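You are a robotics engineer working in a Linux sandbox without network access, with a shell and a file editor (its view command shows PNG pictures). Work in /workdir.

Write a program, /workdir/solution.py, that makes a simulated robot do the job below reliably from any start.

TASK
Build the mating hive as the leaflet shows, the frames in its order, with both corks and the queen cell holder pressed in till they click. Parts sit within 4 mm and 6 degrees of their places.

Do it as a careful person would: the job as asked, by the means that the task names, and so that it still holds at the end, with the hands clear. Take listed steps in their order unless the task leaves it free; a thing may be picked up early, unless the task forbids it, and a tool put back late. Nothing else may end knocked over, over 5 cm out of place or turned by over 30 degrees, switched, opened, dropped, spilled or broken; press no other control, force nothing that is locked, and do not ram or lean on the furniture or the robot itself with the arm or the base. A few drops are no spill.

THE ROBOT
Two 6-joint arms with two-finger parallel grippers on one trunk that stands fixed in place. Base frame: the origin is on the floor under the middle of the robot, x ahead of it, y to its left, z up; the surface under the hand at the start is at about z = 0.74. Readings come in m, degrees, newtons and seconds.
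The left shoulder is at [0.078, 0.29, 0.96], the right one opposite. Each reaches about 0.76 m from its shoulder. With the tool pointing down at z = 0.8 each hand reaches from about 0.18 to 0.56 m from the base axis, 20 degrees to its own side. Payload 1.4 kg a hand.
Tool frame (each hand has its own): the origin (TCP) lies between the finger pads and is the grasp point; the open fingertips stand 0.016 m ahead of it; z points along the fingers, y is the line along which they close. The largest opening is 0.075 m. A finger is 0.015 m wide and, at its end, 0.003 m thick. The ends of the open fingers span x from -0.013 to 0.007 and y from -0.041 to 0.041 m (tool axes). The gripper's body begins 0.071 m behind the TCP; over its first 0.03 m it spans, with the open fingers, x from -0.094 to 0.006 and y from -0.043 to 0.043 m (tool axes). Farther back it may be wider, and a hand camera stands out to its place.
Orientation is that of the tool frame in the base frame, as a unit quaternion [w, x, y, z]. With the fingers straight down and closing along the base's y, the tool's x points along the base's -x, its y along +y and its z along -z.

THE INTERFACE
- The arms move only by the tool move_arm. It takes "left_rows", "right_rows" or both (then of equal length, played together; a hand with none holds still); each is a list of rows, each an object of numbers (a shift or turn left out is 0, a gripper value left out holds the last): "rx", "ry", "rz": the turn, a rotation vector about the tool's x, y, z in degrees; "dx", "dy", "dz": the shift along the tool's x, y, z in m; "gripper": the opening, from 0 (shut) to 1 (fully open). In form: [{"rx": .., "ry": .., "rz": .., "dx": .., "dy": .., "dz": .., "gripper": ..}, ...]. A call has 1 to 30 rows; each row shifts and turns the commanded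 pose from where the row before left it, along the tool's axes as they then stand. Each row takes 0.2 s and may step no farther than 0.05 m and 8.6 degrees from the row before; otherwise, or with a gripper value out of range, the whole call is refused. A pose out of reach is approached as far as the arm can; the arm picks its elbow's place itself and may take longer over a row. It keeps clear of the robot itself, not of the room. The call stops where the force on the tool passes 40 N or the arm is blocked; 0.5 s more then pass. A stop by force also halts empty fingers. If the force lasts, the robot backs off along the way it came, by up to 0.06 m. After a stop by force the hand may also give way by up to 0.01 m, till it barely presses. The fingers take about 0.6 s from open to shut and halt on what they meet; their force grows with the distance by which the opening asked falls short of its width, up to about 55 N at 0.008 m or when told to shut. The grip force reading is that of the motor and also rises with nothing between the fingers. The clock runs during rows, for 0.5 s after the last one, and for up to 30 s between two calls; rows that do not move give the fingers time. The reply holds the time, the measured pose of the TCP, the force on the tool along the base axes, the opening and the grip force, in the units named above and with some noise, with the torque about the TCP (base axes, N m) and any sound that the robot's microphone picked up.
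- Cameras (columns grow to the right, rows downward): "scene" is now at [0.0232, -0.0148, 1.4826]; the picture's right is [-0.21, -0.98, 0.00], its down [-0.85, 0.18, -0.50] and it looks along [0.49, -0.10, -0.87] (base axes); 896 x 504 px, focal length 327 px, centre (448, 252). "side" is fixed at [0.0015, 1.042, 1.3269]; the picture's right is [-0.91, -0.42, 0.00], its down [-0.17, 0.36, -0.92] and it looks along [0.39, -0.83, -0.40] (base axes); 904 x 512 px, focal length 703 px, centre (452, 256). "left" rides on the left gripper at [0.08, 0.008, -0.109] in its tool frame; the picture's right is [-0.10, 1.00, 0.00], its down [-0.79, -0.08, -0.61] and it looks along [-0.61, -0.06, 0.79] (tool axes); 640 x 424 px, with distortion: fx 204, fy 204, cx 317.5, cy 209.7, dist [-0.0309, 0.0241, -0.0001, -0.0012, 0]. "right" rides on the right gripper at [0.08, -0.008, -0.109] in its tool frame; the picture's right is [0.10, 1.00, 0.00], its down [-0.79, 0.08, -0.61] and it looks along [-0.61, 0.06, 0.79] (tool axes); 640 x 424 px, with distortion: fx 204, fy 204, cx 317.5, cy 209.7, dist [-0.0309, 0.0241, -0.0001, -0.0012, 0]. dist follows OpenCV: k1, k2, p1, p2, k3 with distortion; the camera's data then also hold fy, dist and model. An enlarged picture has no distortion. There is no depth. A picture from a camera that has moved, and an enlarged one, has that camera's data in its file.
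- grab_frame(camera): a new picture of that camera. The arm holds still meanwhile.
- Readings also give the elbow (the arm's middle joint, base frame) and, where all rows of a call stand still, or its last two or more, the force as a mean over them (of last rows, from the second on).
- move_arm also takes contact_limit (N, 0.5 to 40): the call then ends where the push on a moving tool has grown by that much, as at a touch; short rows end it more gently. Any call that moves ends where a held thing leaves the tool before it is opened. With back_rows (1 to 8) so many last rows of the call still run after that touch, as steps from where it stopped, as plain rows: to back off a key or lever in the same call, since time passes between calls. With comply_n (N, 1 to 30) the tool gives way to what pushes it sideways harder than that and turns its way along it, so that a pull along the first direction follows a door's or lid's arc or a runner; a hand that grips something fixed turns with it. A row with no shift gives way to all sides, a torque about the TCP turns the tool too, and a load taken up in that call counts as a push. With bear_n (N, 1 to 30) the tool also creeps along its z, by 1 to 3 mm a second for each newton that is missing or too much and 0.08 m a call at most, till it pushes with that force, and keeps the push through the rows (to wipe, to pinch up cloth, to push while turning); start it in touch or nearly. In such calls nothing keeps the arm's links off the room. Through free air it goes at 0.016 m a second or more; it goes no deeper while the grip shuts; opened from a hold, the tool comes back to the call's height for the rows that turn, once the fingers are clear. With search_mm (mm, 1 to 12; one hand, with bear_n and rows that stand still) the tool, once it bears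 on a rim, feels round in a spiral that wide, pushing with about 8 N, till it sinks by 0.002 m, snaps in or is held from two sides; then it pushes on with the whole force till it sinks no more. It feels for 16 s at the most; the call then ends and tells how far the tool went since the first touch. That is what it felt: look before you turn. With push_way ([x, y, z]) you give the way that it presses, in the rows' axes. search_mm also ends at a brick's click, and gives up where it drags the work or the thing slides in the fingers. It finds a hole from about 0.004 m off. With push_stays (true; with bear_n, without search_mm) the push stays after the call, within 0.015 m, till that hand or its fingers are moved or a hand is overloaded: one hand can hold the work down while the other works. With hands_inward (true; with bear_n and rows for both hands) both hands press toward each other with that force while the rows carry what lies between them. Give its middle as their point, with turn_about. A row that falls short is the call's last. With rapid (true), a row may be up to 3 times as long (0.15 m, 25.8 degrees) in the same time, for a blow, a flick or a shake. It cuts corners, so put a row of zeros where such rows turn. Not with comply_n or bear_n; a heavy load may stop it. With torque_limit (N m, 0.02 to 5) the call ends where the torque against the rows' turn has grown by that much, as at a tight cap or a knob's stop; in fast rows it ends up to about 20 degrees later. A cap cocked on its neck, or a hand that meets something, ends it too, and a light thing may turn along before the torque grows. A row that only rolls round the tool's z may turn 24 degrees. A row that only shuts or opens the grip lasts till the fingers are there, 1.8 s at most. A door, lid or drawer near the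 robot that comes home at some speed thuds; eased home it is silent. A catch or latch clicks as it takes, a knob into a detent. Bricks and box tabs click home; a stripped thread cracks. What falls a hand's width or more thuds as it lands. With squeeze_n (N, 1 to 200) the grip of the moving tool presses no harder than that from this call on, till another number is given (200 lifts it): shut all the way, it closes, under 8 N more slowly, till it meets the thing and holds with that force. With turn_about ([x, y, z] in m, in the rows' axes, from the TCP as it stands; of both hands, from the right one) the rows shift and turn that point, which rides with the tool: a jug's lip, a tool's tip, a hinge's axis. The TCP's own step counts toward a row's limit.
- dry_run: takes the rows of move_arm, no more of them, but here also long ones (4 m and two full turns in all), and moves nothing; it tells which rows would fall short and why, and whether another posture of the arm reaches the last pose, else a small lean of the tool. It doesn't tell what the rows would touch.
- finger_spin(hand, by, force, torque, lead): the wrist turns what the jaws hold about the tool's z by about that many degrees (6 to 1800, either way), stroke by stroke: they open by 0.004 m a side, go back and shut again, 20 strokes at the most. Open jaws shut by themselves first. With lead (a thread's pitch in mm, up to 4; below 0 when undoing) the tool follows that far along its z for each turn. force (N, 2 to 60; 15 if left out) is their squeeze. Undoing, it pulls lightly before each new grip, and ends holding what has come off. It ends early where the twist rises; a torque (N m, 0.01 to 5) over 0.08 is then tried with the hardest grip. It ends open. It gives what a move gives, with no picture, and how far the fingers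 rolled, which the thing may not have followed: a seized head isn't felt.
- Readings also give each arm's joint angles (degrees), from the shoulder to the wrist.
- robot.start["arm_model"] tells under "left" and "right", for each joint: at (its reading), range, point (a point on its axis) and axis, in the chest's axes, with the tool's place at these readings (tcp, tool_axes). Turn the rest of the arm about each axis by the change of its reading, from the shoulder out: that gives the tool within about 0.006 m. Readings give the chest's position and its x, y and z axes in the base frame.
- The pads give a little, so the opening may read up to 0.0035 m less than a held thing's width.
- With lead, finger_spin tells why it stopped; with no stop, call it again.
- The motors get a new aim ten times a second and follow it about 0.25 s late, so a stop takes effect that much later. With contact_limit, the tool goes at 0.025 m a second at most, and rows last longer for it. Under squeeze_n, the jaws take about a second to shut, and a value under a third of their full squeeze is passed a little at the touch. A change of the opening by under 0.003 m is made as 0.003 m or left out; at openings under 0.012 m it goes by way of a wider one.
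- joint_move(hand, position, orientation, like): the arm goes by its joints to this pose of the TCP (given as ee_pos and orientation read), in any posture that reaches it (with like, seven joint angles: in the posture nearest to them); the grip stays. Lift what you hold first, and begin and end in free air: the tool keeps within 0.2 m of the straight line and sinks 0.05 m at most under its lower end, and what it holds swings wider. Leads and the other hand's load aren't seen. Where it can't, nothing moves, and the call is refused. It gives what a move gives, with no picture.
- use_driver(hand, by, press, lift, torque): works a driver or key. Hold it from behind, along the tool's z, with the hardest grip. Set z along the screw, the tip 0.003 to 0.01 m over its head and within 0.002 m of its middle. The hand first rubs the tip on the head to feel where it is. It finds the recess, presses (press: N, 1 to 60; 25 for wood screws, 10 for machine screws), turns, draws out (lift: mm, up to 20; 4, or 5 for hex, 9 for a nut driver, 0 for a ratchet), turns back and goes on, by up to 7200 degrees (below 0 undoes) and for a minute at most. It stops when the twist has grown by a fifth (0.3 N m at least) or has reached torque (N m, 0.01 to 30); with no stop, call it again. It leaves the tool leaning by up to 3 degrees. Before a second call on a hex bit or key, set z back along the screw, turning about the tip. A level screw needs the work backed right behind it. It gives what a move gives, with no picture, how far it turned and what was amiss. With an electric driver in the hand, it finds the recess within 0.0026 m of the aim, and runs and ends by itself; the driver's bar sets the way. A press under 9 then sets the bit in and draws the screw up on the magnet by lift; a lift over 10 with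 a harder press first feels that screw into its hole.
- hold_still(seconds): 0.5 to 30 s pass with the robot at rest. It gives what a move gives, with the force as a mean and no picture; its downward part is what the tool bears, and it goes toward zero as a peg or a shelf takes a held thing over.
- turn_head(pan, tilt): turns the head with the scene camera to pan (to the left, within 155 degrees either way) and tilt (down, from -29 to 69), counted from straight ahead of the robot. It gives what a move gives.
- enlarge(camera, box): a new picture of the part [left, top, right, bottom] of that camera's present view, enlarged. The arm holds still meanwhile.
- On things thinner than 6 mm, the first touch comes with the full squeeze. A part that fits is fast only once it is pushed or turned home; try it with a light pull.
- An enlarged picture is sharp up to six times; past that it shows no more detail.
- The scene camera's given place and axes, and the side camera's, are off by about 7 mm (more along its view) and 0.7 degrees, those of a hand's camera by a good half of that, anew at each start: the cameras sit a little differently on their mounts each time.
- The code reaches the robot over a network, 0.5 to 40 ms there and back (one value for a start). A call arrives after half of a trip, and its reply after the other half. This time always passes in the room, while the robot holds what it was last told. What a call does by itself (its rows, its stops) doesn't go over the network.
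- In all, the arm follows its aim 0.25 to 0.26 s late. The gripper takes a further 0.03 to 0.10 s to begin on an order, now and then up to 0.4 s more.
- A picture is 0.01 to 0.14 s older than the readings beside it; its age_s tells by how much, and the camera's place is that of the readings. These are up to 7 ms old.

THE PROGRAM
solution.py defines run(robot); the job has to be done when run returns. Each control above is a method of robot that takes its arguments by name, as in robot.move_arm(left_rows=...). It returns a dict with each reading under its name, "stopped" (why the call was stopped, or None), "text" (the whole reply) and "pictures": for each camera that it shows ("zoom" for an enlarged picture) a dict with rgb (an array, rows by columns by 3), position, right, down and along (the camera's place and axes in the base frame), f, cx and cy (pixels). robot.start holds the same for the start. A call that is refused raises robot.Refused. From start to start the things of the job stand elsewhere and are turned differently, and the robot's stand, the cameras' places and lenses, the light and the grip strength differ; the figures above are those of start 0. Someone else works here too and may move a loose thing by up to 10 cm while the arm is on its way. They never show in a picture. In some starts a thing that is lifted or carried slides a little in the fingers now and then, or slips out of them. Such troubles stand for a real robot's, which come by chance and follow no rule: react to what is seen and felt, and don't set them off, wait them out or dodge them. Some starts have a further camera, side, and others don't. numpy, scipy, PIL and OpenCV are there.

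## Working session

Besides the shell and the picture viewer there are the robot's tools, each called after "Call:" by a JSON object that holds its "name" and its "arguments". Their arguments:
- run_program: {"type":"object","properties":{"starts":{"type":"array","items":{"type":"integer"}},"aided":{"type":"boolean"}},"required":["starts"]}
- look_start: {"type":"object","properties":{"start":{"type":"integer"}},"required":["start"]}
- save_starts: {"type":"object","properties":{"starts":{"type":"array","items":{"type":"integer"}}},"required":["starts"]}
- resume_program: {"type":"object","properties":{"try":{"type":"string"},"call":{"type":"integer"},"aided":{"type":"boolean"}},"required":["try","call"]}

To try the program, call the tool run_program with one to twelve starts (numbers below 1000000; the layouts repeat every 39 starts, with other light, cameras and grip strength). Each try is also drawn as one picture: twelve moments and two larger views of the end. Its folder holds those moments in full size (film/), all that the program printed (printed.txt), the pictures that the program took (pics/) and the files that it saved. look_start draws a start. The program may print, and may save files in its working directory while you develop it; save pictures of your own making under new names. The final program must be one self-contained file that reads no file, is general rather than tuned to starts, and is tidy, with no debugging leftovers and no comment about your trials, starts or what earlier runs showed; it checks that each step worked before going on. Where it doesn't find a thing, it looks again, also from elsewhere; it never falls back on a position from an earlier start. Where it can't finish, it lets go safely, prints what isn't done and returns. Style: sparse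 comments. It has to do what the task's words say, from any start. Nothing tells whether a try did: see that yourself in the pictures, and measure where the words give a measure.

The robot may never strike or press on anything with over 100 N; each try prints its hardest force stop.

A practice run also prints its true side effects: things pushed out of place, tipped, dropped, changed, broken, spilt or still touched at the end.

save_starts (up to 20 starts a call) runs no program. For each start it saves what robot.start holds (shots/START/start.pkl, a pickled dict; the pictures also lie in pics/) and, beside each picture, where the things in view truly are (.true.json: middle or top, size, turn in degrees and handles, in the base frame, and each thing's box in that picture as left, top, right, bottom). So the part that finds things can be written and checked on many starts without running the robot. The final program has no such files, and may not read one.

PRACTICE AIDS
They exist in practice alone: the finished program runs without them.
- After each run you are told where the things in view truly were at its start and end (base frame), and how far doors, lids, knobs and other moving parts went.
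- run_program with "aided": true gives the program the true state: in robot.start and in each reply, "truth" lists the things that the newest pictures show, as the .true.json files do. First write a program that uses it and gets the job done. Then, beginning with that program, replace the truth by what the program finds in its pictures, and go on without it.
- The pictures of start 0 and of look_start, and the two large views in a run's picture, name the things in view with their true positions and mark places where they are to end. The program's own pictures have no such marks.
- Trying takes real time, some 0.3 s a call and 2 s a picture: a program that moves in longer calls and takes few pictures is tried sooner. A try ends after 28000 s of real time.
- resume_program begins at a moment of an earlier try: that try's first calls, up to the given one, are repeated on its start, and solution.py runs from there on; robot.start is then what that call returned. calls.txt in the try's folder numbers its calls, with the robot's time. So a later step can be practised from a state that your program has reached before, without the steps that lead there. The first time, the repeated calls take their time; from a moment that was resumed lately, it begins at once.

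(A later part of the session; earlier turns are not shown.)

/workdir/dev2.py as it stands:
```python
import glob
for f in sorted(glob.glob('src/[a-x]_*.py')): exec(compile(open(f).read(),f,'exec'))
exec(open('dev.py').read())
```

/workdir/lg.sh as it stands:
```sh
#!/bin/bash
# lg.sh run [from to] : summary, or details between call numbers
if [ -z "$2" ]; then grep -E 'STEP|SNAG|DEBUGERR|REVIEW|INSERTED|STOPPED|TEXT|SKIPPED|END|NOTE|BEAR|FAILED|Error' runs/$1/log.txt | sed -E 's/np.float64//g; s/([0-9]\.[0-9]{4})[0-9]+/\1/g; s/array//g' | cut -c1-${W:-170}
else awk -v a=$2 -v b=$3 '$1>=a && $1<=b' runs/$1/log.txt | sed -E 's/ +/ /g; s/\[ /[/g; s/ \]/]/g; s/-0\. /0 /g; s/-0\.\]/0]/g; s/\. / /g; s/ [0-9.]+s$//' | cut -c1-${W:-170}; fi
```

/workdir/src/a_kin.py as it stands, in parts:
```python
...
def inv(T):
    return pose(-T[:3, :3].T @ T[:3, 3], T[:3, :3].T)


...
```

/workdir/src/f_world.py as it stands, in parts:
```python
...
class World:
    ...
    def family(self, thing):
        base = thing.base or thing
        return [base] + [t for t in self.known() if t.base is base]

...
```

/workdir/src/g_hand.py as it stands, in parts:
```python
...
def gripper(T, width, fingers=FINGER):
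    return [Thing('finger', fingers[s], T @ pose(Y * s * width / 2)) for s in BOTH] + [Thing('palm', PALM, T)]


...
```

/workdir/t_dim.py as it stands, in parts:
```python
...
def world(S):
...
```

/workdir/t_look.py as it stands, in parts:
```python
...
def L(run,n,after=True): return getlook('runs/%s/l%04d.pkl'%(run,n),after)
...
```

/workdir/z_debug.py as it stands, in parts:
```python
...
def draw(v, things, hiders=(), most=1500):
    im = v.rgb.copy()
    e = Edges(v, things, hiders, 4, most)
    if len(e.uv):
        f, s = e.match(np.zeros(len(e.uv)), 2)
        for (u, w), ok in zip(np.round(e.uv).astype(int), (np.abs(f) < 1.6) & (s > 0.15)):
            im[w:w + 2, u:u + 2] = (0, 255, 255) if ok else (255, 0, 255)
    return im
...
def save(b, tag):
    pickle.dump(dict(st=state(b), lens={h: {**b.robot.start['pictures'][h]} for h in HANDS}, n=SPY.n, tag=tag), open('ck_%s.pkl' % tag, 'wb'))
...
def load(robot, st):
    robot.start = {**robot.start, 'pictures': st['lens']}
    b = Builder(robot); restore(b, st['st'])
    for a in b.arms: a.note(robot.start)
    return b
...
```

```bash
cd /workdir; cat t_look.py; cat > t_tmp.py <<'EOF'
exec(open('t_look.py').read().split('\nif __name__')[0])
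ims=[]
for n in (151,160):
    b,arm,v,d=L('015_start0',n,True);v.T=arm.T@arm.eye
    im=draw(v,[arm.load]+b.world.family(b.world['hive']),gripper(arm.T,arm.width))
    ims+=[v.rgb[:,250:450],im[:,250:450]]
    print(arm.G[:3,3]*1e3,arm.G[:3,:3].round(2),arm.hold.G[:3,3]*1e3, (inv(arm.load.T)@v.T)[:3,3]*1e3)
Image.fromarray(cv2.resize(np.hstack(ims),None,fx=1.8,fy=1.8,interpolation=cv2.INTER_CUBIC)).save('v/m.jpg',quality=90)
EOF
python3 t_tmp.py
```

```text
exec(open('dev2.py').read())
zs=open('z_debug.py').read()
exec(zs[zs.index('def d6'):zs.index('def wrap')]);exec(zs[zs.index('def restore'):zs.index('def load(')])
class R:
    start=pickle.load(open('shots/3/start.pkl','rb'))
def getlook(path,after=False):
    d=pickle.load(open(path,'rb'));b=Builder(R);restore(b,d['after' if after else 'st'])
    pic={**d['pic'],'rgb':cv2.imdecode(d['pic']['rgb'],1)}
    arm=b.arms[HANDS.index(d['args'][0])];v=View(pic);v.T=arm.T@arm.eye
    return b,arm,v,d
def L(run,n,after=True): return getlook('runs/%s/l%04d.pkl'%(run,n),after)
def crop(rgb,x,y,w,h,k=4): return cv2.resize(rgb[y:y+h,x:x+w],None,fx=k,fy=k,interpolation=cv2.INTER_CUBIC)
[-11.61   1.74  84.44] [[ 0.7  -0.04 -0.71]
 [-0.02 -1.    0.03]
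 [-0.71 -0.01 -0.7 ]] [-13.17   0.    84.83] [121.69   5.05 106.41]
[-11.1    2.51  84.81] [[ 0.67 -0.04 -0.74]
 [-0.03 -1.    0.03]
 [-0.74  0.   -0.67]] [-13.17   0.    84.83] [123.03   5.04 101.15]
```

View /workdir/v/m.jpg

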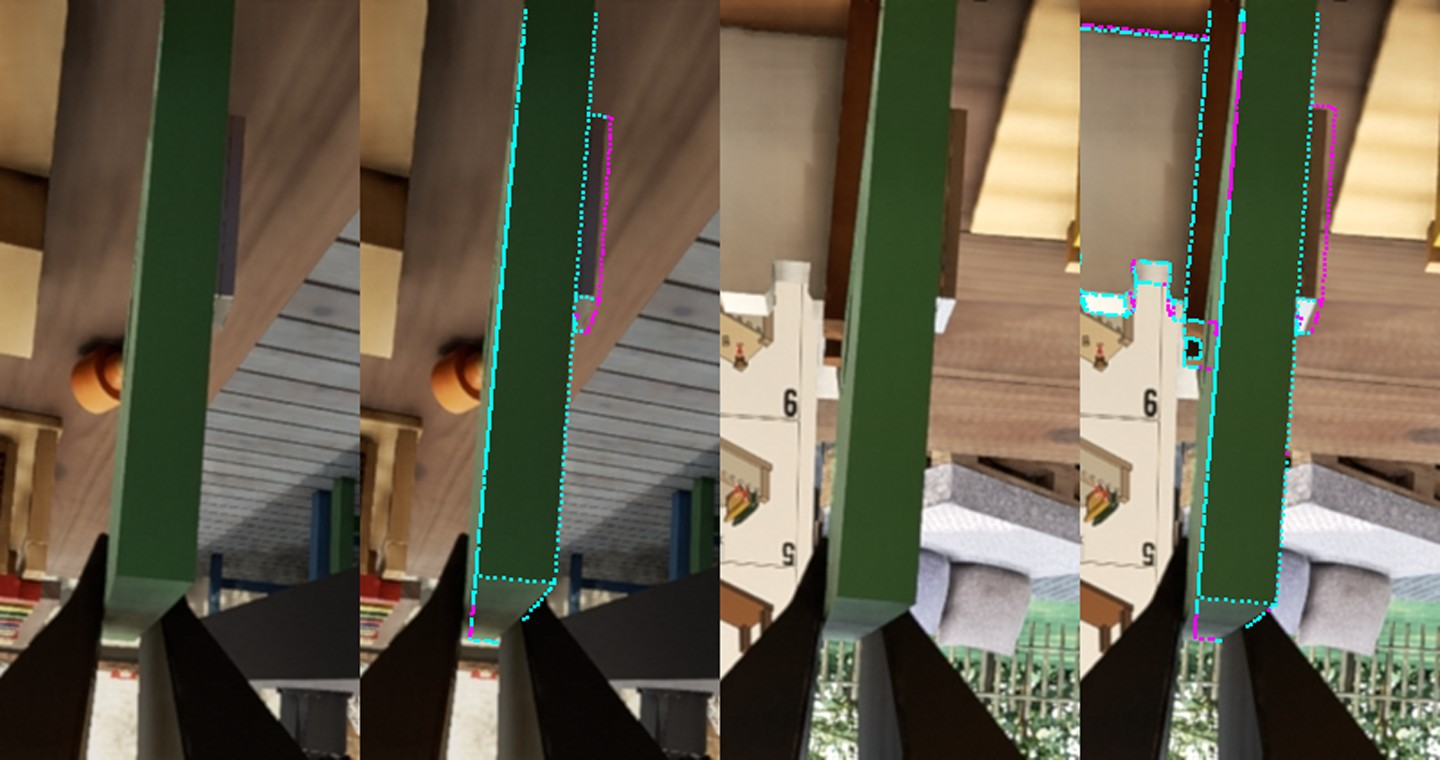

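```bash
cd /workdir; W=130 ./lg.sh 015_start14 | grep -v -E 'INSERTED|STOPPED' | sed -n '9,32p' | sed -E 's/ +/ /g'; grep -n -A32 "STEP 6" runs/015_start14/log.txt | cut -d- -f2- | sed -E 's/ +/ /g; s/\[ /[/g' | cut -c1-150 | head -30
```

```text
 117 STEP 2 vent wall real 459s clock 257
 123 SNAG the vent wall is not where it was ['run', 'step', 'advance', 'sight', 'see_part']
 134 NOTE search [] missing []
 134 REVIEW missing [] []
 147 NOTE set_down left 
 172 SNAG stopped in row 19 (right hand): the force on the tool passed its limit at 40 N (the readings are from after the stop); t
 174 SNAG stopped in row 16 (right hand): the force on the tool passed its limit at 40 N (the readings are from after the stop); t
 175 NOTE set_down right 
 176 SNAG stopped in row 19 (right hand): the force on the tool passed its limit at 40 N (the readings are from after the stop); t
 180 SNAG the vent wall has slid in the fingers ['step', 'advance', 'insert', 'see', 'see_load']
 189 SNAG the vent wall has slid in the fingers ['step', 'advance', 'insert', 'see', 'see_load']
 201 SNAG the vent wall has slid in the fingers ['step', 'advance', 'insert', 'see', 'see_load']
 223 STEP 3 entrance wall real 798s clock 496
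 236 NOTE set_down left 
 275 STEP 4 vent slide real 973s clock 624
 285 NOTE hand_over right 
 317 STEP 5 entrance slide real 1100s clock 714
 332 NOTE hand_over right 
 352 NOTE hand_over left 
 388 STEP 6 feeder real 1329s clock 893
 401 NOTE set_down left 
 416 SNAG stopped in row 8 (right hand): the force on the tool passed its limit at 40 N (the readings are from after the stop); th
 418 SNAG stopped in row 4 (right hand): the force on the tool passed its limit at 40 N (the readings are from after the stop); th
 420 SNAG stopped in row 3 (right hand): the force on the tool passed its limit at 40 N (the readings are from after the stop); th
394: 388 STEP 6 feeder real 1329s clock 893
 388 PLAN feeder left set down 5.1 [0. 0. 70.] y z [0. 0. -1.] S [411.3 64.1 740. ] 1.5s
 390 go r [-110. 0. 65. 85. 90. 0.] qerr [0.2 0.4 -0.3 -0.1 -0.1 0.5] 0.1s
 391 grip l [29.] ->29.0
 393 go l [-4. 8. 124. 50. 90. 9.] qerr [0.3 -0.9 0.4 0.7 -0.5 0.2] 0.1s
 394 look l f514 arm[1.4 0.4 1.9 -0.5 -0.3 0.2] m0.81 | feeder 0.83/262 [0.9 -0.1 0.1 -0.1 0. -0.2] 0.2s
 395 go l [-3. 9. 125. 47. 90. 9.] qerr [0.1 0.2 -0.1 -0.2 0.1 0.3] 0.0s
 396 look l f501 arm[0.1 -0.3 0.2 -0. -0. -0.1] m0.80 | feeder 0.85/263 [-0.1 0.1 0.1 -0. 0. -0. ] 0.2s
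 397 glide l err [0.1 0.2 0.2 0.2 0.1 0.2] F [0.4 -0.5 1.6]
 398 look l f453 arm[-0. -0.1 0.5 -0.1 -0.1 -0. ] m0.79 | feeder 0.74/253 [0.2 -0.2 -0. -0.1 0. -0. ] 0.2s
 399 grip l [22. 17. 0. 0.] ->19.2
 400 glide l err [-0. -0.3 -0.7 0.1 0.1 -0.1] F [1. 0.2 -1.9]
 401 look l f458 arm[0.5 0.1 -0.3 -0.1 -0.1 0.1] m0.77 | held 0.73/294 [-0.1 0.1 0.7 -0.6 -0.6 -0.1] 0.3s
 401 NOTE set_down left 
 403 go l [25. 39. 83. 61. 91. 100.] qerr [-0. 0.2 -0.4 0.6 -0.1 -0.4] 0.3s
 404 look l f435 arm[0.9 0.7 -0.4 -0.1 -0.5 0.1] m0.80 | held 0.75/286 [-0. -0.1 0.8 0. -1.3 -0.1] 0.5s
 405 glide l err [0.3 -1.1 -0. -0.2 -0. 0.1] F [-0.2 0.8 -0.1]
 406 glide l err [-0.8 -1.1 4.6 -0.5 0.1 0.2] F [-1.3 2.9 10.3]
 407 glide l err [-0. -0.7 1.2 -0.3 0. 0.2] F [3.5 -0.5 5.8]
 408 grip l [22. 29.] ->28.7
 409 glide l err [-0.4 -0.5 -2.8 -0.1 -0.2 -0. ] F [0.2 -0.5 -0.8]
 410 look l f513 arm[-0.2 -0.5 -0.7 -0. 0.1 -0. ] m0.75 | feeder 0.75/247 [-0.7 -2.5 0.3 -0.7 0.1 0.3] 0.7s
 410 PLAN feeder right place 1.1 [1. 0. 70.1] y z [0.3 0. -1. ] S [477.1 -107.5 776. ] 0.0s
 412 go l [-110. 0. 65. 85. 90. 0.] qerr [-1.1 -1.1 2.2 -1.3 -0.5 -0.4] 0.1s
 413 grip r [29.] ->28.8
 416 STOPPED stopped in row 8 (right hand): the force on the tool passed its limit at 40 N (the readings are from after the stop); the commanded pose 
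 416 SNAG stopped in row 8 (right hand): the force on the tool passed its limit at 40 N (the readings are from after the stop); the commanded pose is 
 416 RECOVER
 417 grip r [29.] ->28.8
 418 STOPPED stopped in row 4 (right hand): the force on the tool passed its limit at 40 N (the readings are from after the stop); the commanded pose 
```

```bash
cd /workdir; W=140 ./lg.sh 015_start14 160 180 | grep -v SNAG;  W=140 ./lg.sh 015_start14 419 445 | grep -v -E 'SNAG|RECOVER'; sed -n '172,173p;415,419p' runs/015_start14/calls.txt | cut -c1-250
```

```text
 161 go r [43 52 48 70 76 -69.] qerr [0.3 0.5 -1.8 1.1 0.2 0.4]
 162 look r f490 arm[0.5 -4.8 -1.7 -0.8 -0.4 -0.3] m0.72 | vent wall 0.62/321 [0 0 0 -0.2 0.1 0]
 163 go r [44 53 52 65 75 -69.] qerr [0 0.2 -0.4 0.3 -0.1 -0.4]
 164 look r f517 arm[-0.2 0.6 0 0 0 0.1] m0.70 | vent wall 0.57/286 [-0.2 -0.2 0 0 0 -0.1]
 165 glide r err [-0.7 0.3 2.6 0.4 0.2 0.2] F [2.3 1.6 -0.2]
 166 look r f517 arm[1.7 -1.6 0.4 -0.2 -0.2 -0.2] m0.62 | vent wall 0.51/266 [0 0.1 0 0 -0.1 -0.1]
 167 glide r err [-0.9 0.2 1.4 0.1 0 0.2] F [2 1.8 0.5]
 168 look r f517 arm[0.2 0 0 0.1 0 0] m0.61 | vent wall 0.51/269 [0.2 -0.1 0.1 -0.1 -0.1 0.1]
 169 grip r [12 7 0 0.] ->9.2
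 170 glide r err [0.1 0.4 1 0.1 0.1 0.] F [-1.2 -2.8 -2.]
 171 look r f517 arm[-0.7 -0.1 -0.9 -0.1 0.1 0.1] m0.71 | held 0.57/328 [0 0.1 0.5 -0.3 0.1 0.]
 172 STOPPED stopped in row 19 (right hand): the force on the tool passed its limit at 40 N (the readings are from after the stop); the comm
 172 RECOVER
 173 look r f514 arm[-6.6 -3.3 -2.4 0 -0.9 0.4] m0.76 | hive 0.00/0 [0 0 0 0 0 0.] | held 0.73/350 [0.1 0 -0.4 0.1 0 0]
 173 PLAN vent wall right place 1.6 [-1 0 78.1] y z [-0.3 0 -1.] S [477.7 -80.4 764.1]
 174 STOPPED stopped in row 16 (right hand): the force on the tool passed its limit at 40 N (the readings are from after the stop); the comm
 174 RECOVER
 175 look r f514 arm[-3.5 -1.1 -2.2 0.3 -0.2 0.] m0.83 | hive 0.91/250 [4 1.6 0.3 0 0 0.1] | held 0.68/329 [0 0 0.1 0 0 0]
 175 PLAN vent wall right set down 6.8 [-1 0 78.1] y z [-0.3 0 -1.] S [347.7 -64.3 740.]
 175 NOTE set_down right 
 176 STOPPED stopped in row 19 (right hand): the force on the tool passed its limit at 40 N (the readings are from after the stop); the comm
 176 RECOVER
 177 glide r err [-8.7 -7.2 -13.7 -2.3 2.8 0.2] F [2.9 1.2 1.3]
 178 look r f514 arm[5.4 -2.5 0.2 -0.5 -0.1 -0.1] m0.65 | hive 0.73/157 [-3 -0.2 0 0 0 -0.2] | held 0.40/349 [-4.4 0.2 -1.3 0.7 -6.3 0] BAD 
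 178 PLAN vent wall right place 0.3 [-1 0 78.1] y z [-0.3 0 -1.] S [478.9 -79 764.4]
 179 go r [32 41 46 69 101 33.] qerr [0 2.3 0.5 2.6 -0.3 -0.7]
 180 look r f443 arm[1.2 2.3 0 0.4 0.2 0.3] m0.78 | hive 0.52/94 [-0.5 -0.1 0 0 0 0.] | held 0.68/402 [1.2 0.3 -2.3 -0.1 -12.8 -0.2]
 180 RECOVER
 419 grip r [29.] ->28.8
 420 STOPPED stopped in row 3 (right hand): the force on the tool passed its limit at 40 N (the readings are from after the stop); the comma
 421 grip r [29.] ->28.8
 422 STOPPED stopped in row 4 (right hand): the force on the tool passed its limit at 40 N (the readings are from after the stop); the comma
 423 grip r [29.] ->28.8
 424 STOPPED stopped in row 4 (right hand): the force on the tool passed its limit at 40 N (the readings are from after the stop); the comma
 425 grip r [29.] ->28.8
 426 STOPPED stopped in row 4 (right hand): the force on the tool passed its limit at 40 N (the readings are from after the stop); the comma
 427 grip r [29.] ->28.8
 428 STOPPED stopped in row 7 (right hand): the force on the tool passed its limit at 40 N (the readings are from after the stop); the comma
 429 grip r [29.] ->28.8
 430 STOPPED stopped in row 4 (right hand): the force on the tool passed its limit at 40 N (the readings are from after the stop); the comma
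 430 SKIPPED feeder stopped in row 4 (right hand): the force on the tool passed its limit at 40 N (the readings are from after the stop); th
 430 STEP 7 honey frame real 1419s clock 979
 430 PLAN honey frame right place 1.4 [-1 0 81.4] y z [0.3 0 -1.] S [476.8 -135.5 776.]
 431 grip r [24.] ->23.8
 432 go r [56 27 91 48 102 56.] qerr [-0.1 0.1 0.7 -0.9 0 -0.4]
 433 look r f517 arm[2.3 -3.6 -1.6 -0.7 0.3 0] m0.77 | honey frame 0.81/233 [0.3 0.1 0.1 0.2 0 0.3]
 434 go r [56 27 92 45 102 56.] qerr [-0.1 0 -0.7 0.1 0 0.2]
 435 look r f514 arm[-0.3 -0.1 0.2 0 -0.1 0.1] m0.75 | honey frame 0.84/226 [0.1 -0.2 0.1 -0.1 0 0]
 436 glide r err [0.4 0 -0.8 0.1 -0.1 0.2] F [-0.4 0.5 0.8]
 437 look r f514 arm[0.2 -0.1 0.4 0 -0.1 0.] m0.75 | honey frame 0.78/226 [-0.2 0.8 0.1 0.7 0 0.]
 438 glide r err [-0.4 -1 2 -0.2 -0.3 -0.4] F [-0.9 0.7 0.8]
 439 look r f481 arm[-0.5 0 0.3 -0.1 -0.1 0.1] m0.75 | honey frame 0.74/228 [0 1.1 0.1 0.8 0 0.]
 440 glide r err [-0.3 -1.8 -0.3 -0.6 -0.2 -0.3] F [1.7 3.1 0.1]
 441 look r f490 arm[-0.4 -0.3 -0.5 -0.1 0.1 0.] m0.74 | honey frame 0.69/221 [-0.2 -2.1 0.1 -1.6 -0.1 0.1]
 442 glide r err [0.2 0.5 1.2 0.1 0.2 -0.1] F [-1.6 -3.4 0.1]
 443 look r f481 arm[1.7 -0.7 0.4 0.1 -0.1 -0.2] m0.75 | honey frame 0.77/222 [-0.2 1.4 0.1 0.9 0 0.]
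 444 grip r [17 12 0 0.] ->14.0
 445 glide r err [-1.7 1.1 -0.1 -0.2 0.4 0.2] F [1.8 2.9 -2.4]
172 388.3 s move_arm
173 388.4 s enlarge
415 960.9 s move_arm
416 962.9 s move_arm
417 963.8 s move_arm
418 965.0 s move_arm
419 965.9 s move_arm
```

```bash
cd /workdir; ls; wc -l src/*; cat src/i_arm.py
```

```text
b0.pkl
b1.pkl
bp.py
build.py
dev.py
dev2.py
dims.py
e1.py
e2.py
e3.py
e4.py
ed.py
kv.pkl
lg.sh
log.txt
mont.py
par.sh
pics
runs
shots
solution.py
src
src_old
src_old2
src_old3
src_old4
start0
t_b2.py
t_bench.py
t_bundle.py
t_col.py
t_col2.py
t_dbg.py
t_dbg2.py
t_dim.py
t_dry.py
t_find.py
t_fing.py
t_fing2.py
t_fitdim.py
t_grip.py
t_hive.py
t_hole.py
t_jump.py
t_kin.py
t_leaf.py
t_leaf2.py
t_log.py
t_look.py
t_map.py
t_mos.py
t_odds.py
t_plan.py
t_plat.py
t_rack.py
t_rel.py
t_roof.py
t_slide.py
t_small.py
t_tmp.py
t_world.py
t_zoom.py
v
w0.pkl
worlds.pkl
ws
x1.py
x2.py
x3.py
x4.py
x5.py
x_common.py
x_survey.py
z_debug.py
   206 src/a_kin.py
   125 src/b_solid.py
   121 src/c_shapes.py
   293 src/d_see.py
   173 src/e_find.py
   247 src/f_world.py
   158 src/g_hand.py
   403 src/h_plan.py
   188 src/i_arm.py
   321 src/j_job.py
   314 src/k_build.py
  2549 total


# ---------------------------------------------------------------- moving an arm

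PARKED = np.array([-110.0, 0, 65, 85, 90, 0])
MARKS = np.array([(0, 0, 16), (-95, 0, -50), (95, 0, -130), (-44, 0, -166)]) * MM
STILL = {'dx': 0.0}


class Snag(Exception):
    """A step didn't go as it should."""


def route(chain, room, start, goal, width, load, other):
    """Joint angles to pass through on a clear way, which keeps the more distance the farther it is from its ends."""
    marks = np.vstack([MARKS, load[::max(1, len(load) // 8)]])
    ends = placed(chain.forward(np.array([start, goal]))[0], marks)

    def free(q, ease):
        T = chain.forward(q)[0]
        away = np.linalg.norm(placed(T, marks)[:, None] - ends, axis=-1).max(-1).min(-1) / ease
        grade = np.digitize(away, (0.025, 0.05, 0.09))
        good = room.clear(chain, q, width, grade, load if len(load) else None) & np.all((q > Q_LOW) & (q < Q_HIGH), 1)
        good[good] = apart(*balls(chain, q[good], width, load[::3]), *other) > np.array([-0.02, -0.005, 0.01, 0.03])[grade[good]]
        return good | (away < 0.008)

    def farthest(a, b, ease):
        """How much of the way from a to b is clear, from 0 to 1."""
        sweep = np.linalg.norm(np.diff(placed(chain.forward(np.linspace(a, b, 5))[0], marks), axis=0), axis=-1).max(1).sum()
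        s = np.linspace(0, 1, int(sweep / 0.009) + 3)
        for some in np.split(np.arange(1, len(s)), [4, 14, 40]):
            good = free(a + s[some, None] * (b - a), ease) if len(some) else np.ones(1, bool)
            if not good.all():
                return s[some[good.argmin()] - 1]
        return 1

    def length(path):
        return np.linalg.norm(np.diff(path, axis=0) * (1, 1, 0.8, 0.6, 0.5, 0.3), axis=-1).sum(0)

    def shortened(path, ease):
        kept = [0]
        while kept[-1] < len(path) - 1:
            i = kept[-1]
            kept.append(next(k for k in range(len(path) - 1, i, -1) if k == i + 1 or farthest(path[i], path[k], ease) == 1))
        return [path[k] for k in kept]

    if farthest(start, goal, 1) == 1:
        return [start, goal]
    trees, found = ([[start]], [[goal]]), []
    for k in range(1500):
        ease = 1 + k // 300 * 0.6
        mine, theirs = trees[k % 2], trees[1 - k % 2]
        branch = mine[RNG.integers(len(mine))]
        T, far = chain.forward(branch[-1])[0][0], RNG.uniform(0.04, 0.14)
        if k % 6 < 2 or k < 8:
            step = Z * RNG.uniform(0.2, 1) - T[:3, 2] * RNG.uniform(0, 1) * (k > 1) + RNG.normal(0, min(0.03 * k, 0.5), 3)
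            aim = chain.solve(shifted(T, far * unit(step)))[0][0]
        else:
            aim = branch[-1] + far * (RNG.normal(0, 130, 6) - (0, 130, 0, 0, 0, 0)) + (theirs[0][0] - branch[-1]) * RNG.uniform(-0.7, 0.7, 6).clip(0)
        share = farthest(branch[-1], aim, ease)
        if share > 0.2:
            mine.append(branch + [branch[-1] + (aim - branch[-1]) * share * 0.9])
            for match in sorted(theirs, key=lambda t: length([mine[-1][-1], t[-1]]) + 0.3 * length(t))[:2]:
                if farthest(mine[-1][-1], match[-1], ease) == 1:
                    found.append(shortened((mine[-1] + match[::-1])[::1 - 2 * (k % 2)], ease))
        if len(found) > 3 or found and k > 100:
            return min(found, key=length)
    raise Snag('no clear way for the %s arm' % chain.hand)


class Arm(Chain):
    """An arm: q is what its joints read, aim what they are told, T where its tool truly is, and load what it holds at G."""

    def __init__(self, robot, hand):
        super().__init__(hand)
        self.robot, self.other, self.view = robot, None, None
        self.q, self.load, self.G, self.opening, self.lost, self.clicked = None, None, None, 0.075, False, False
        self.note(robot.start)
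        self.aim = self.q
        self.eye = inv(self.T) @ View(robot.start['pictures'][hand]).told

    def note(self, reply):
        read = pose(reply[self.hand + '_ee_pos'], Rotation.from_quat(np.roll(reply[self.hand + '_orientation'], -1)).as_matrix())
        q = arm_solve(self.hand, read)[0][0]
        if self.q is not None and np.linalg.norm(q - self.q) > 0.1:
            self.travel(np.linalg.norm(q - self.q))
        self.q, self.width, self.force = q, reply[self.hand + '_gripper_width'], np.array(reply[self.hand + '_contact_force'])
        self.update()

    def update(self):
        self.T = self.forward(self.q)[0][0]
        if self.load is not None:
            self.load.T = self.T @ inv(self.G)

    def play(self, qs, extra=(STILL,), **options):
        """Sends the joints through qs, one row each."""
        Ts = arm_chain(self.hand, np.vstack([self.aim, *qs]))[0]
        steps = [inv(a) @ b for a, b in zip(Ts, Ts[1:])]
        rows = [dict(zip(('dx', 'dy', 'dz', 'rx', 'ry', 'rz'), np.r_[D[:3, 3], np.degrees(rotvec(D))].tolist())) for D in steps] + list(extra)
        self.lost = False
        for some in np.array_split(np.arange(len(rows)), (len(rows) + 29) // 30):
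            reply = self.robot.move_arm(**{self.hand + '_rows': [rows[i] for i in some]}, **options)
            self.clicked |= 'snap' in reply['text'] or 'click' in reply['text']
            self.note(reply)
            self.other.note(reply)
            if reply['stopped']:
                self.aim, self.lost = self.q, 'left the tool' in reply['stopped']
                raise Snag(reply['stopped'])
            self.aim = [self.aim, *qs][min(some[-1] + 1, len(qs))]

    def rows(self, qs, pace):
        """Thins out a dense path to rows of at most pace metres."""
        qs = np.asarray(qs)
        pts = placed(arm_chain(self.hand, qs)[0], np.vstack([np.eye(3), -np.eye(3)]) * 0.25)
        count = np.r_[0, np.cumsum(np.linalg.norm(np.diff(pts, axis=0), axis=-1).max(1) / pace + 1e-9)]
        ticks = np.linspace(0, count[-1], int(count[-1]) + 2)[1:]
        return list(np.column_stack([np.interp(ticks, count, joint) for joint in qs.T]))

    def shake(self, q, size):
        """Rows of a dying shake, which leaves the joints in the middle of their friction and play."""
        return [q + size * a * np.array([1, -0.7, 0.7, 1, 1, 1.3]) for a in np.repeat([1, -0.75, 0.55, -0.4, 0.27, -0.15, 0], 2) if size]

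    def follow(self, nodes, shake):
        qs = []
        for a, b in zip(nodes, nodes[1:]):
            dense = np.linspace(a, b, 100)
            pts = placed(arm_chain(self.hand, dense)[0], MARKS)
            rest = np.minimum(*[np.linalg.norm(pts - end, axis=-1).max(1) for end in pts[[0, -1]]])
            qs += self.rows(dense, np.minimum(0.012 + 0.3 * rest[1:], 0.033))
        self.play(qs + self.shake(qs[-1], shake))
        self.aim = self.q

    def line(self, T, pace):
        """Rows for a straight move of the aim to a true pose."""
        start = self.forward(self.aim)[0][0]
        qs, spare = self.solve([blend(start, T, s) for s in np.linspace(0, 1, 12)])
        if spare[-1] < -4 or np.abs(np.diff(qs, axis=0)).max() > 25:
            raise Snag('out of reach of the %s arm' % self.hand)
        return self.rows(np.vstack([self.aim, qs[1:]]), pace)

    def glide(self, T, pace=0.008, shake=0.0):
        qs = self.line(T, pace)
        self.play(qs + self.shake(qs[-1], shake))
        if shake:
            self.aim = self.q

    def back_off(self):
        """Draws the tool back along its fingers, and leans it where the arm's reach asks for that."""
        Ts = [self.T @ at(0, 0, -STAND_OFF * share) @ turn(Y, lean) for share in (1, 0.5) for lean in (0, -5, 5, -10, 10, -18, 18)]
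        reached = self.solve(Ts)[1] > -1
        if reached.any():
            self.glide(Ts[reached.argmax()])

    def bear(self, force):
        """Presses straight down."""
        self.play([], [STILL] * 12, bear_n=force, push_way=(-self.T[2, :3]).tolist())
        self.aim = self.q

    def grip(self, *widths):
        self.play([], [{'gripper': float(np.clip(w / 0.075, 0, 1))} for w in widths] + [STILL])

    def body(self):
        """The gripper and its load, as things that hide others."""
        return gripper(self.T, self.width) + [self.load] * (self.load is not None)

    def carried(self):
        return np.zeros((0, 3)) if self.load is None else carry(inv(self.G), outline(self.load.name))

    def picture(self, pts, least=250):
        """An enlarged picture from the hand's camera that takes in these points."""
        lens = self.robot.start['pictures'][self.hand]
        size = np.array(lens['rgb'].shape[1::-1])
        local = carry(inv(self.T @ self.eye), pts)
        px = (local[:, :2] / local[:, 2:].clip(0.02) * lens['f'] + (lens['cx'], lens['cy'])).clip(0, size)
        half = size / 2 * np.clip(np.max((np.ptp(px, axis=0) + 40) / size), least / size[0], 0.96)
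        middle = ((px.min(0) + px.max(0)) / 2).clip(half, size - half)
        view = View(self.robot.enlarge(camera=self.hand, box=[int(v) for v in (*middle - half, *middle + half)])['pictures']['zoom'])
        self.view, view.T = view, self.T @ self.eye
        return view

    def find_fingers(self):
        """Finds how the camera truly sits, from the outline of the open fingers."""
        view = self.picture(carry(self.T, np.array([(0, 55, 16), (0, -55, 16), (0, 0, -35)]) * MM))
        fingers, roots = gripper(self.T, self.width, FINGER_FACE)[:2], Thing('', Shape([block((-100, 8), 170, (-80, -40), 'black')]), self.T)
        if merit_of(fit([view], fingers, [roots], [Unknown([view], view.T[:3, 3], leeway(3.2, 0.25))])) < 0.7:
            return False
        self.eye = inv(self.T) @ view.T
        return True
```

```bash
cd /workdir; cat src/j_job.py
```

```text
# ---------------------------------------------------------------- moving and looking

class Hands:
    """The two arms in the world of things."""

    def __init__(self, robot):
        self.robot, self.world, self.tried = robot, World(), collections.Counter()
        self.arms = [Arm(robot, hand) for hand in HANDS]
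        self.arms[0].other, self.arms[1].other = self.arms[::-1]

    def room(self, but=()):
        return self.world.room([arm.load for arm in self.arms] + list(but))

    def go(self, arm, q, shake=0.0):
        other = arm.other
        nodes = route(arm, self.room(), arm.q, q, arm.width, arm.carried(), balls(other, other.q, other.width, other.carried()))
        arm.follow([arm.aim] + nodes[1:], shake)

    def reach(self, arm, T, shake=0.0):
        q, spare = arm.solve(T)
        if spare[0] < -4:
            raise Snag('out of reach of the %s arm' % arm.hand)
        self.go(arm, q[0], shake)

    def park(self, arm):
        if arm.load is None and np.abs(arm.q - PARKED).max() > 5:
            self.go(arm, PARKED)

    def overview(self, pan=-8, tilt=57):
        for arm in self.arms:
            self.park(arm)
        self.robot.turn_head(pan=pan, tilt=tilt)
        view = mosaic([self.robot.enlarge(camera='scene', box=[left, top, left + 304, top + 171])['pictures']['zoom']
                       for top in (84, 249) for left in (0, 296, 592)])
        view.T = view.told @ self.world.level
        return view

    def vantage(self, arm, part, T):
        """A pose well clear of everything, from which the hand sees a part that it is to grip at T."""
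        back, up = np.array(list(itertools.product((45, 60, 80, 105), (0, 20, 45, 75, 110)))).T
        Ts = np.array([shifted(T @ at(0, 0, -b), Z * u * MM) for b, u in zip(back, up)])
        q, spare = arm.solve(Ts)
        room, other = self.room(), arm.other
        near = apart(*balls(arm, q, arm.width), *balls(other, other.q, other.width, other.carried()))
        cost = (np.hypot(back, up) + 100 * ~self.room([part]).shows(eyes_of(Ts), T[:3, 3]) + 80 * ~room.clear(arm, q, arm.width, 3)
                + 200 * ~room.clear(arm, q, arm.width, 2) + 80 * (near < 0.02) + 1000 * (spare < 0))
        return Ts[cost.argmin()] if cost.min() < 500 else T @ at(0, 0, -STAND_OFF)

    @staticmethod
    def focus(arm, part, T):
        corners = np.vstack([part.corners, carry(T, part.shape.corners)])
        tips = carry(arm.T, np.array([(0, 40, 16), (0, -40, 16), (20, 0, 50)]) * MM)
        return np.vstack([corners[(corners - arm.T[:3, 3]) @ arm.T[:3, 0] > -0.04], tips])

    def look(self, arm, pts, target=None, ways=None):
        """Looks at some points and corrects the arms, the load and the things. Returns how well each thing fits."""
        view, world, other = arm.picture(pts), self.world, arm.other
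        own, others = arm.body(), other.body()
        fixed = [t for t in world.known([arm.load, other.load]) if t.name != 'leaflet']
        near = [t for t in fixed if np.linalg.norm(t.centre - pts.mean(0)) < t.shape.radius + 0.5 * np.linalg.norm(np.ptp(pts, axis=0)) + 0.2]
        everything = near + own + others + [world['leaflet'], world.platform]

        def match(things, unknowns, most=500, wide=True):
            return fit([view], things, [t for t in everything if t and t not in things], unknowns, most, wide, 3 if wide else 1)

        def seek(things, members, pivot, ways, most):
            """Fits within the usual leeway or, where that fits badly, within a wider one. Returns the unknown and its widening."""
            usual, wide = Unknown(members, pivot, ways), Unknown(members, pivot, 3 * ways)
            merit = merit_of(match(things, [usual], most))
            if merit < 0.45 and merit_of(match(things, [wide], most)) > max(merit + 0.15, 0.55):
                return wide, 3
            usual.set(usual.x)
            return usual, 1

        before = [(t, t.T) for t in fixed + own + others]
        eye, surprise = seek(near, [view] + own, arm.T[:3, 3], arm.ways(arm.q), 200)
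        unknowns = [eye] + [Unknown(world.family(b), b.centre, slack(b) / 2) for b in near if b.base is None and b is not target]
        if target is not None and target is other.load:
            unknowns.append(seek([target], others, other.T[:3, 3], np.hstack([other.ways(other.q), leeway(3, 1)]), 500)[0])
        elif target is not None:
            for u in unknowns:
                u.leave(target)
            ways = slack(target) if ways is None else ways
            kin = [t for t in world.family(target) if t not in own] if target.base is None else [target]
            seek(kin, kin, target.centre, ways, 500)
            unknowns.append(Unknown(kin, target.centre, ways / 2))
        shares = match(near + [target] * (target is not None and target not in near), unknowns, wide=False)
        if merit_of(shares) < 0.25 and shares.get(target, [0])[0] < 0.4:
            view.T, eye.doubt = arm.T @ arm.eye, eye.ways @ eye.ways.T
            for thing, T in before:
                thing.T = T
        arm.doubt = arm.doubt * surprise ** 2
        if arm.load is not None and arm.load.sure:
            part, tool = arm.load, own[2].T
            ways = leeway((1.5, 0.4, 1.5), (0.7, 3, 0.7), tool) if part.name in PRESSED else leeway((3, 0.4, 3), (0.7, 4, 0.7), tool)
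            ways = np.hstack([ways, leeway(0, (0, 0, 3 * (part.name in ROUND)), part.T)])
            shares.update(match([part], [seek([part], [part], tool[:3, 3], ways, 700)[0]], 700, False))
            arm.G = inv(part.T) @ tool
        if target is not None and target is other.load:
            other.learn(other.q, others[2].T, unknowns[-1].doubt)
        arm.learn(arm.q, own[2].T, eye.doubt)
        arm.update()
        other.update()
        return shares

    def calibrate(self, arm):
        self.park(arm.other)
        x, side = self.world['hive'].T[0, 3], SIDE[arm.hand]
        down = turn(Y, 180)
        arm.grip(0.075)
        for k, T in enumerate((pose((0.5 * x + 0.09, 0.2 * side, 1.0), down),
                               pose((x - 0.12, -0.08 + 0.2 * side, 0.98), turn(Z, -45 * side) @ turn(Y, -15) @ down),
                               pose((x - 0.1, -0.08 + 0.16 * side, 0.97), turn(Z, 10 * side) @ turn(Y, -25) @ down))):
            self.reach(arm, T)
            if k == 0:
                arm.find_fingers()
            self.look(arm, carry(arm.T, [(0.08, 0.3, 0.2), (0.08, -0.3, 0.2), (0, 0, 0.016)]))


# ---------------------------------------------------------------- taking and setting

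# The crown board goes down between the posts one corner after the other: height over the posts, roll, pitch and offsets.
CORNER_BY_CORNER = ((4, 0, 0, 0, 0), (10, 4.9, 2, 3, 3), (2.75, 4.9, 2, 3, 3), (2.75, 4.9, 2, 3, -3), (-0.75, 0, 2, 3, -2.5),
                    (-0.75, 0, 2, -3.5, 3), (-3.75, 4.9, 1.45, -3, 2.5), (-3.75, 4.9, 1.45, -3, -3), (-8.5, 0, 0.8, -2, -2), (-12, 0, 0, 0, 0))


class Handler(Hands):
    def see_part(self, arm, part, least):
        share, n = self.look(arm, self.focus(arm, part, part.T), part)[part]
        if share < least and n >= 20 or not part.sure and share < 0.55:
            part.sure = part is arm.other.load
            raise Snag('the %s is not where it was' % part.name)
        part.sure = True

    def sight(self, arm, part, hold):
        """Brings the open hand near a part and looks. Tells whether the part lies as it was thought to."""
        before, arm.opening = part.T, hold.opening
        arm.grip(hold.opening)
        self.reach(arm, self.vantage(arm, part, part.T @ hold.A))
        self.see_part(arm, part, 0.45)
        shift, angle = gap(before @ hold.G, part.T @ hold.G)
        return shift < 6 * MM and angle < 6

    def close_on(self, arm, part, hold):
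        """Brings the open fingers round a part by sight and shuts them. Returns the tool's pose in the part's frame."""
        def wanted(back=0):
            return part.T @ hold.A @ at(0, 0, -back)

        self.reach(arm, wanted(STAND_OFF), 0.5)
        self.see_part(arm, part, 0.3)
        room = min((hold.opening - hold.width) / 2, 7 * MM)
        if abs((inv(wanted()) @ arm.T)[1, 3]) > 0.4 * room or room < 4 * MM:
            arm.glide(wanted(0.8 * STAND_OFF), shake=0.5)
            self.see_part(arm, part, 0.3)
        for _ in range(3):
            arm.glide(wanted())
            self.see_part(arm, part, 0.2)
            if gap(arm.T, wanted())[0] < 2.5 * MM:
                break
        if gap(arm.T, wanted())[0] > 6 * MM:
            raise Snag('the fingers do not get round the %s' % part.name)
        G = inv(part.T) @ arm.T
        arm.grip(*np.arange(hold.opening - 8 * MM, hold.width + 6 * MM, -8 * MM), hold.width + 2 * MM, hold.width - 3 * MM, 0, 0)
        return G

    def take(self, arm, part, hold):
        G = hold.G @ inv(hold.A) @ self.close_on(arm, part, hold)
        if not -5 * MM < arm.width - hold.width < 4 * MM:
            raise Snag('the fingers missed the %s' % part.name)
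        y = unit(G[:3, 1] * (1, 1, 0)) if part.name in ROUND and abs(hold.G[2, 1]) < 0.5 else hold.G[:3, 1]
        arm.G = tool_pose(G[:3, 3] + y * ((hold.G[:3, 3] - G[:3, 3]) @ y), G[:3, 2] - y * (G[:3, 2] @ y), y)
        arm.load, arm.hold, arm.clicked = part, hold, False

    def see_load(self, arm, T=None, target=None, ways=None):
        """Checks by sight that the load is still held as planned. Tells whether the thing that it is to go to is in its place."""
        part = arm.load
        shares = self.look(arm, self.focus(arm, part, part.T if T is None else T), target, ways)
        share, n = shares[part]
        if share < 0.25 and n >= 30 and arm.width < arm.hold.width - 2 * MM:
            arm.lost = True
            raise Snag('the %s is not in the hand' % part.name)
        shift, angle = gap(arm.G, arm.hold.G)
        if shift > 7 * MM or angle > 8 and part.name not in ROUND:
            arm.hold = Holds(arm.G, arm.hold.width, arm.hold.opening, 0)
            raise Snag('the %s has slid in the fingers' % part.name)
        kin = {t: shares[t] for t in self.world.family(target) if t in shares} if target else {}
        return sum(n for _, n in kin.values()) < 40 or merit_of(kin) > 0.3

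    def pick(self, arm, part, hold):
        way = way_out(part)
        self.take(arm, part, hold)
        arm.source, part.base = (part.base, part.T), None
        arm.glide(shifted(arm.T, way[-1]))
        self.see_load(arm)

    def let_go(self, arm):
        hold = arm.hold
        arm.glide(arm.T)
        arm.load, arm.opening = None, hold.opening
        arm.grip(hold.width + 2 * MM, hold.opening)
        arm.back_off()

    def hand_over(self, arm, plan):
        part, taker = arm.load, plan.taker
        self.reach(arm, plan.S @ arm.G)
        self.see_load(arm)
        self.sight(taker, part, plan.take)
        self.take(taker, part, plan.take)
        taker.source = arm.source
        self.let_go(arm)
        self.park(arm)
        self.see_load(taker)

    def lower(self, arm, S):
        part = arm.load
        arm.glide(shifted(S, 0.006 * Z) @ arm.G)
        arm.glide(shifted(S, -0.004 * Z) @ arm.G, 0.002)
        self.let_go(arm)
        part.T, part.sure = S, False

    def set_down(self, arm, S):
        part = arm.load
        self.reach(arm, shifted(S, 0.03 * Z) @ arm.G)
        self.see_load(arm, S)
        self.lower(arm, S)
        part.sure = self.look(arm, self.focus(arm, part, S), part)[part][0] > 0.55

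    def insert(self, arm, parent, local):
        """Brings the load over its place, feels it into its guides and lowers it home."""
        part = arm.load
        name, gate = part.name, GATE.get(part.name, DEPTH[part.name])
        lean = 1.2 * ('slide' in name)

        def place(height=0.0, x=0.0, y=0.0):
            return parent.T @ local @ at(x, y, height)

        def see():
            if not self.see_load(arm, place(), parent):
                raise Snag('the hive is not where it was')

        def above():
            heights = part.off(place())[:, 2]
            return heights.mean() - 0.4 if name in PRESSED else heights.max()

        def follow(path):
            arm.play(list(arm.solve(np.array(path) @ arm.G)[0]))

        def wiggle(heights, size, lean):
            path = [place(h, size * np.sin(k * 0.41), lean + size * np.sin(k * np.pi / 3)) for k, h in enumerate(heights)]
            follow(path + [place(heights[-1], 0, lean)])

        def tilt_in(s):
            stops = [place(gate + h, s * x, s * y) @ turn(X, s * roll) @ turn(Y, -s * pitch) for h, roll, pitch, x, y in CORNER_BY_CORNER]
            follow([blend(a, b, k / 4) for a, b in zip(stops, stops[1:]) for k in (1, 2, 3, 4)])

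        hovers = [place(DEPTH[name] + h, 0, -8 * lean) @ arm.G for h in (25, 17, 10)]
        self.reach(arm, next((T for T in hovers if arm.solve(T)[1][0] > 0), hovers[-1]), 0.4)
        see()
        arm.source = self.world['hive'], place()
        if gate < DEPTH[name]:
            arm.glide(place(DEPTH[name] + 6) @ arm.G)
        for attempt in range(4):
            for _ in range(3):
                arm.glide(place(gate + 4, 0, -2 * lean) @ arm.G, shake=0.5)
                see()
                if np.abs(part.off(place(gate + 4, 0, -2 * lean))[:, :2]).max() < 2:
                    break
            if name == 'crown board' and attempt % 2 == 0:
                tilt_in((1 - attempt) * -np.sign(arm.G[0, 3]))
            else:
                wiggle(np.maximum(gate + 3 - np.arange(22 + 6 * attempt), gate - 6 - 2 * (name in PRESSED)), 2.0 + 0.9 * attempt, lean)
            see()
            if above() < gate - 2 or arm.clicked and name in PRESSED:
                break
        else:
            raise Snag('the %s does not go in' % name)
        for attempt in range(8 * (name not in PRESSED)):
            goal = max(above() - 25, -4)
            arm.glide(place(goal) @ arm.G, 0.005)
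            if above() < 2.5:
                break
            if goal < 0 or above() > goal + 6:
                see()
                if above() < 2.5 + attempt * (goal < 0):
                    break
                wiggle([max(above() - 6, -4)] * 15, 2, 0)
        self.let_go(arm)
        self.confirm(arm, part, place)

    def press(self, part, place):
        """Presses on a part that sits in its hole with the shut fingertips, till it clicks."""
        planner = Planner(self.arms, self.room([part]), part.name, [place], [0.03 * Z], None)
        plan = cheapest(planner.direct(arm, pushes(part.name)) for arm in self.arms)
        if not np.isfinite(plan.cost):
            raise Snag('no way to press the %s' % part.name)
        arm = plan.chain
        self.park(arm.other)
        self.reach(arm, shifted(place, 0.035 * Z) @ plan.hold.G)
        arm.grip(0)
        arm.clicked, arm.opening = False, 0
        for height in (0.015, 0.006):
            self.see_part(arm, part, 0.2)
            arm.glide(pose(part.T[:3, 3] + height * Z, place) @ plan.hold.G, shake=0.5)
        arm.bear(30)
        arm.glide(shifted(arm.T, 0.03 * Z))
        self.see_part(arm, part, 0.2)
        self.tried[part] += 1
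        part.home = arm.clicked or self.tried[part] > 1 and np.linalg.norm((part.T - place)[:3, 3]) < 2 * MM

    def confirm(self, arm, part, place):
        """Checks by sight that a part which was let go sits at its place."""
        doubt = 2 + np.abs(part.off(place())).max() / 3
        part.T, part.base = blend(part.T, place(), 0.6), self.world['hive']
        share, n = self.look(arm, self.focus(arm, part, place()), part, leeway((doubt / 2, doubt / 2, doubt), (1, 1, 0.5)))[part]
        if n >= 20 and (share < 0.3 or share > 0.55 and np.abs(part.off(place())).max() > 4):
            part.sure = share > 0.55
            raise Snag('the %s does not sit at its place' % part.name)
        if arm.clicked or part.name not in PRESSED:
            part.T, part.home = place(), True
```

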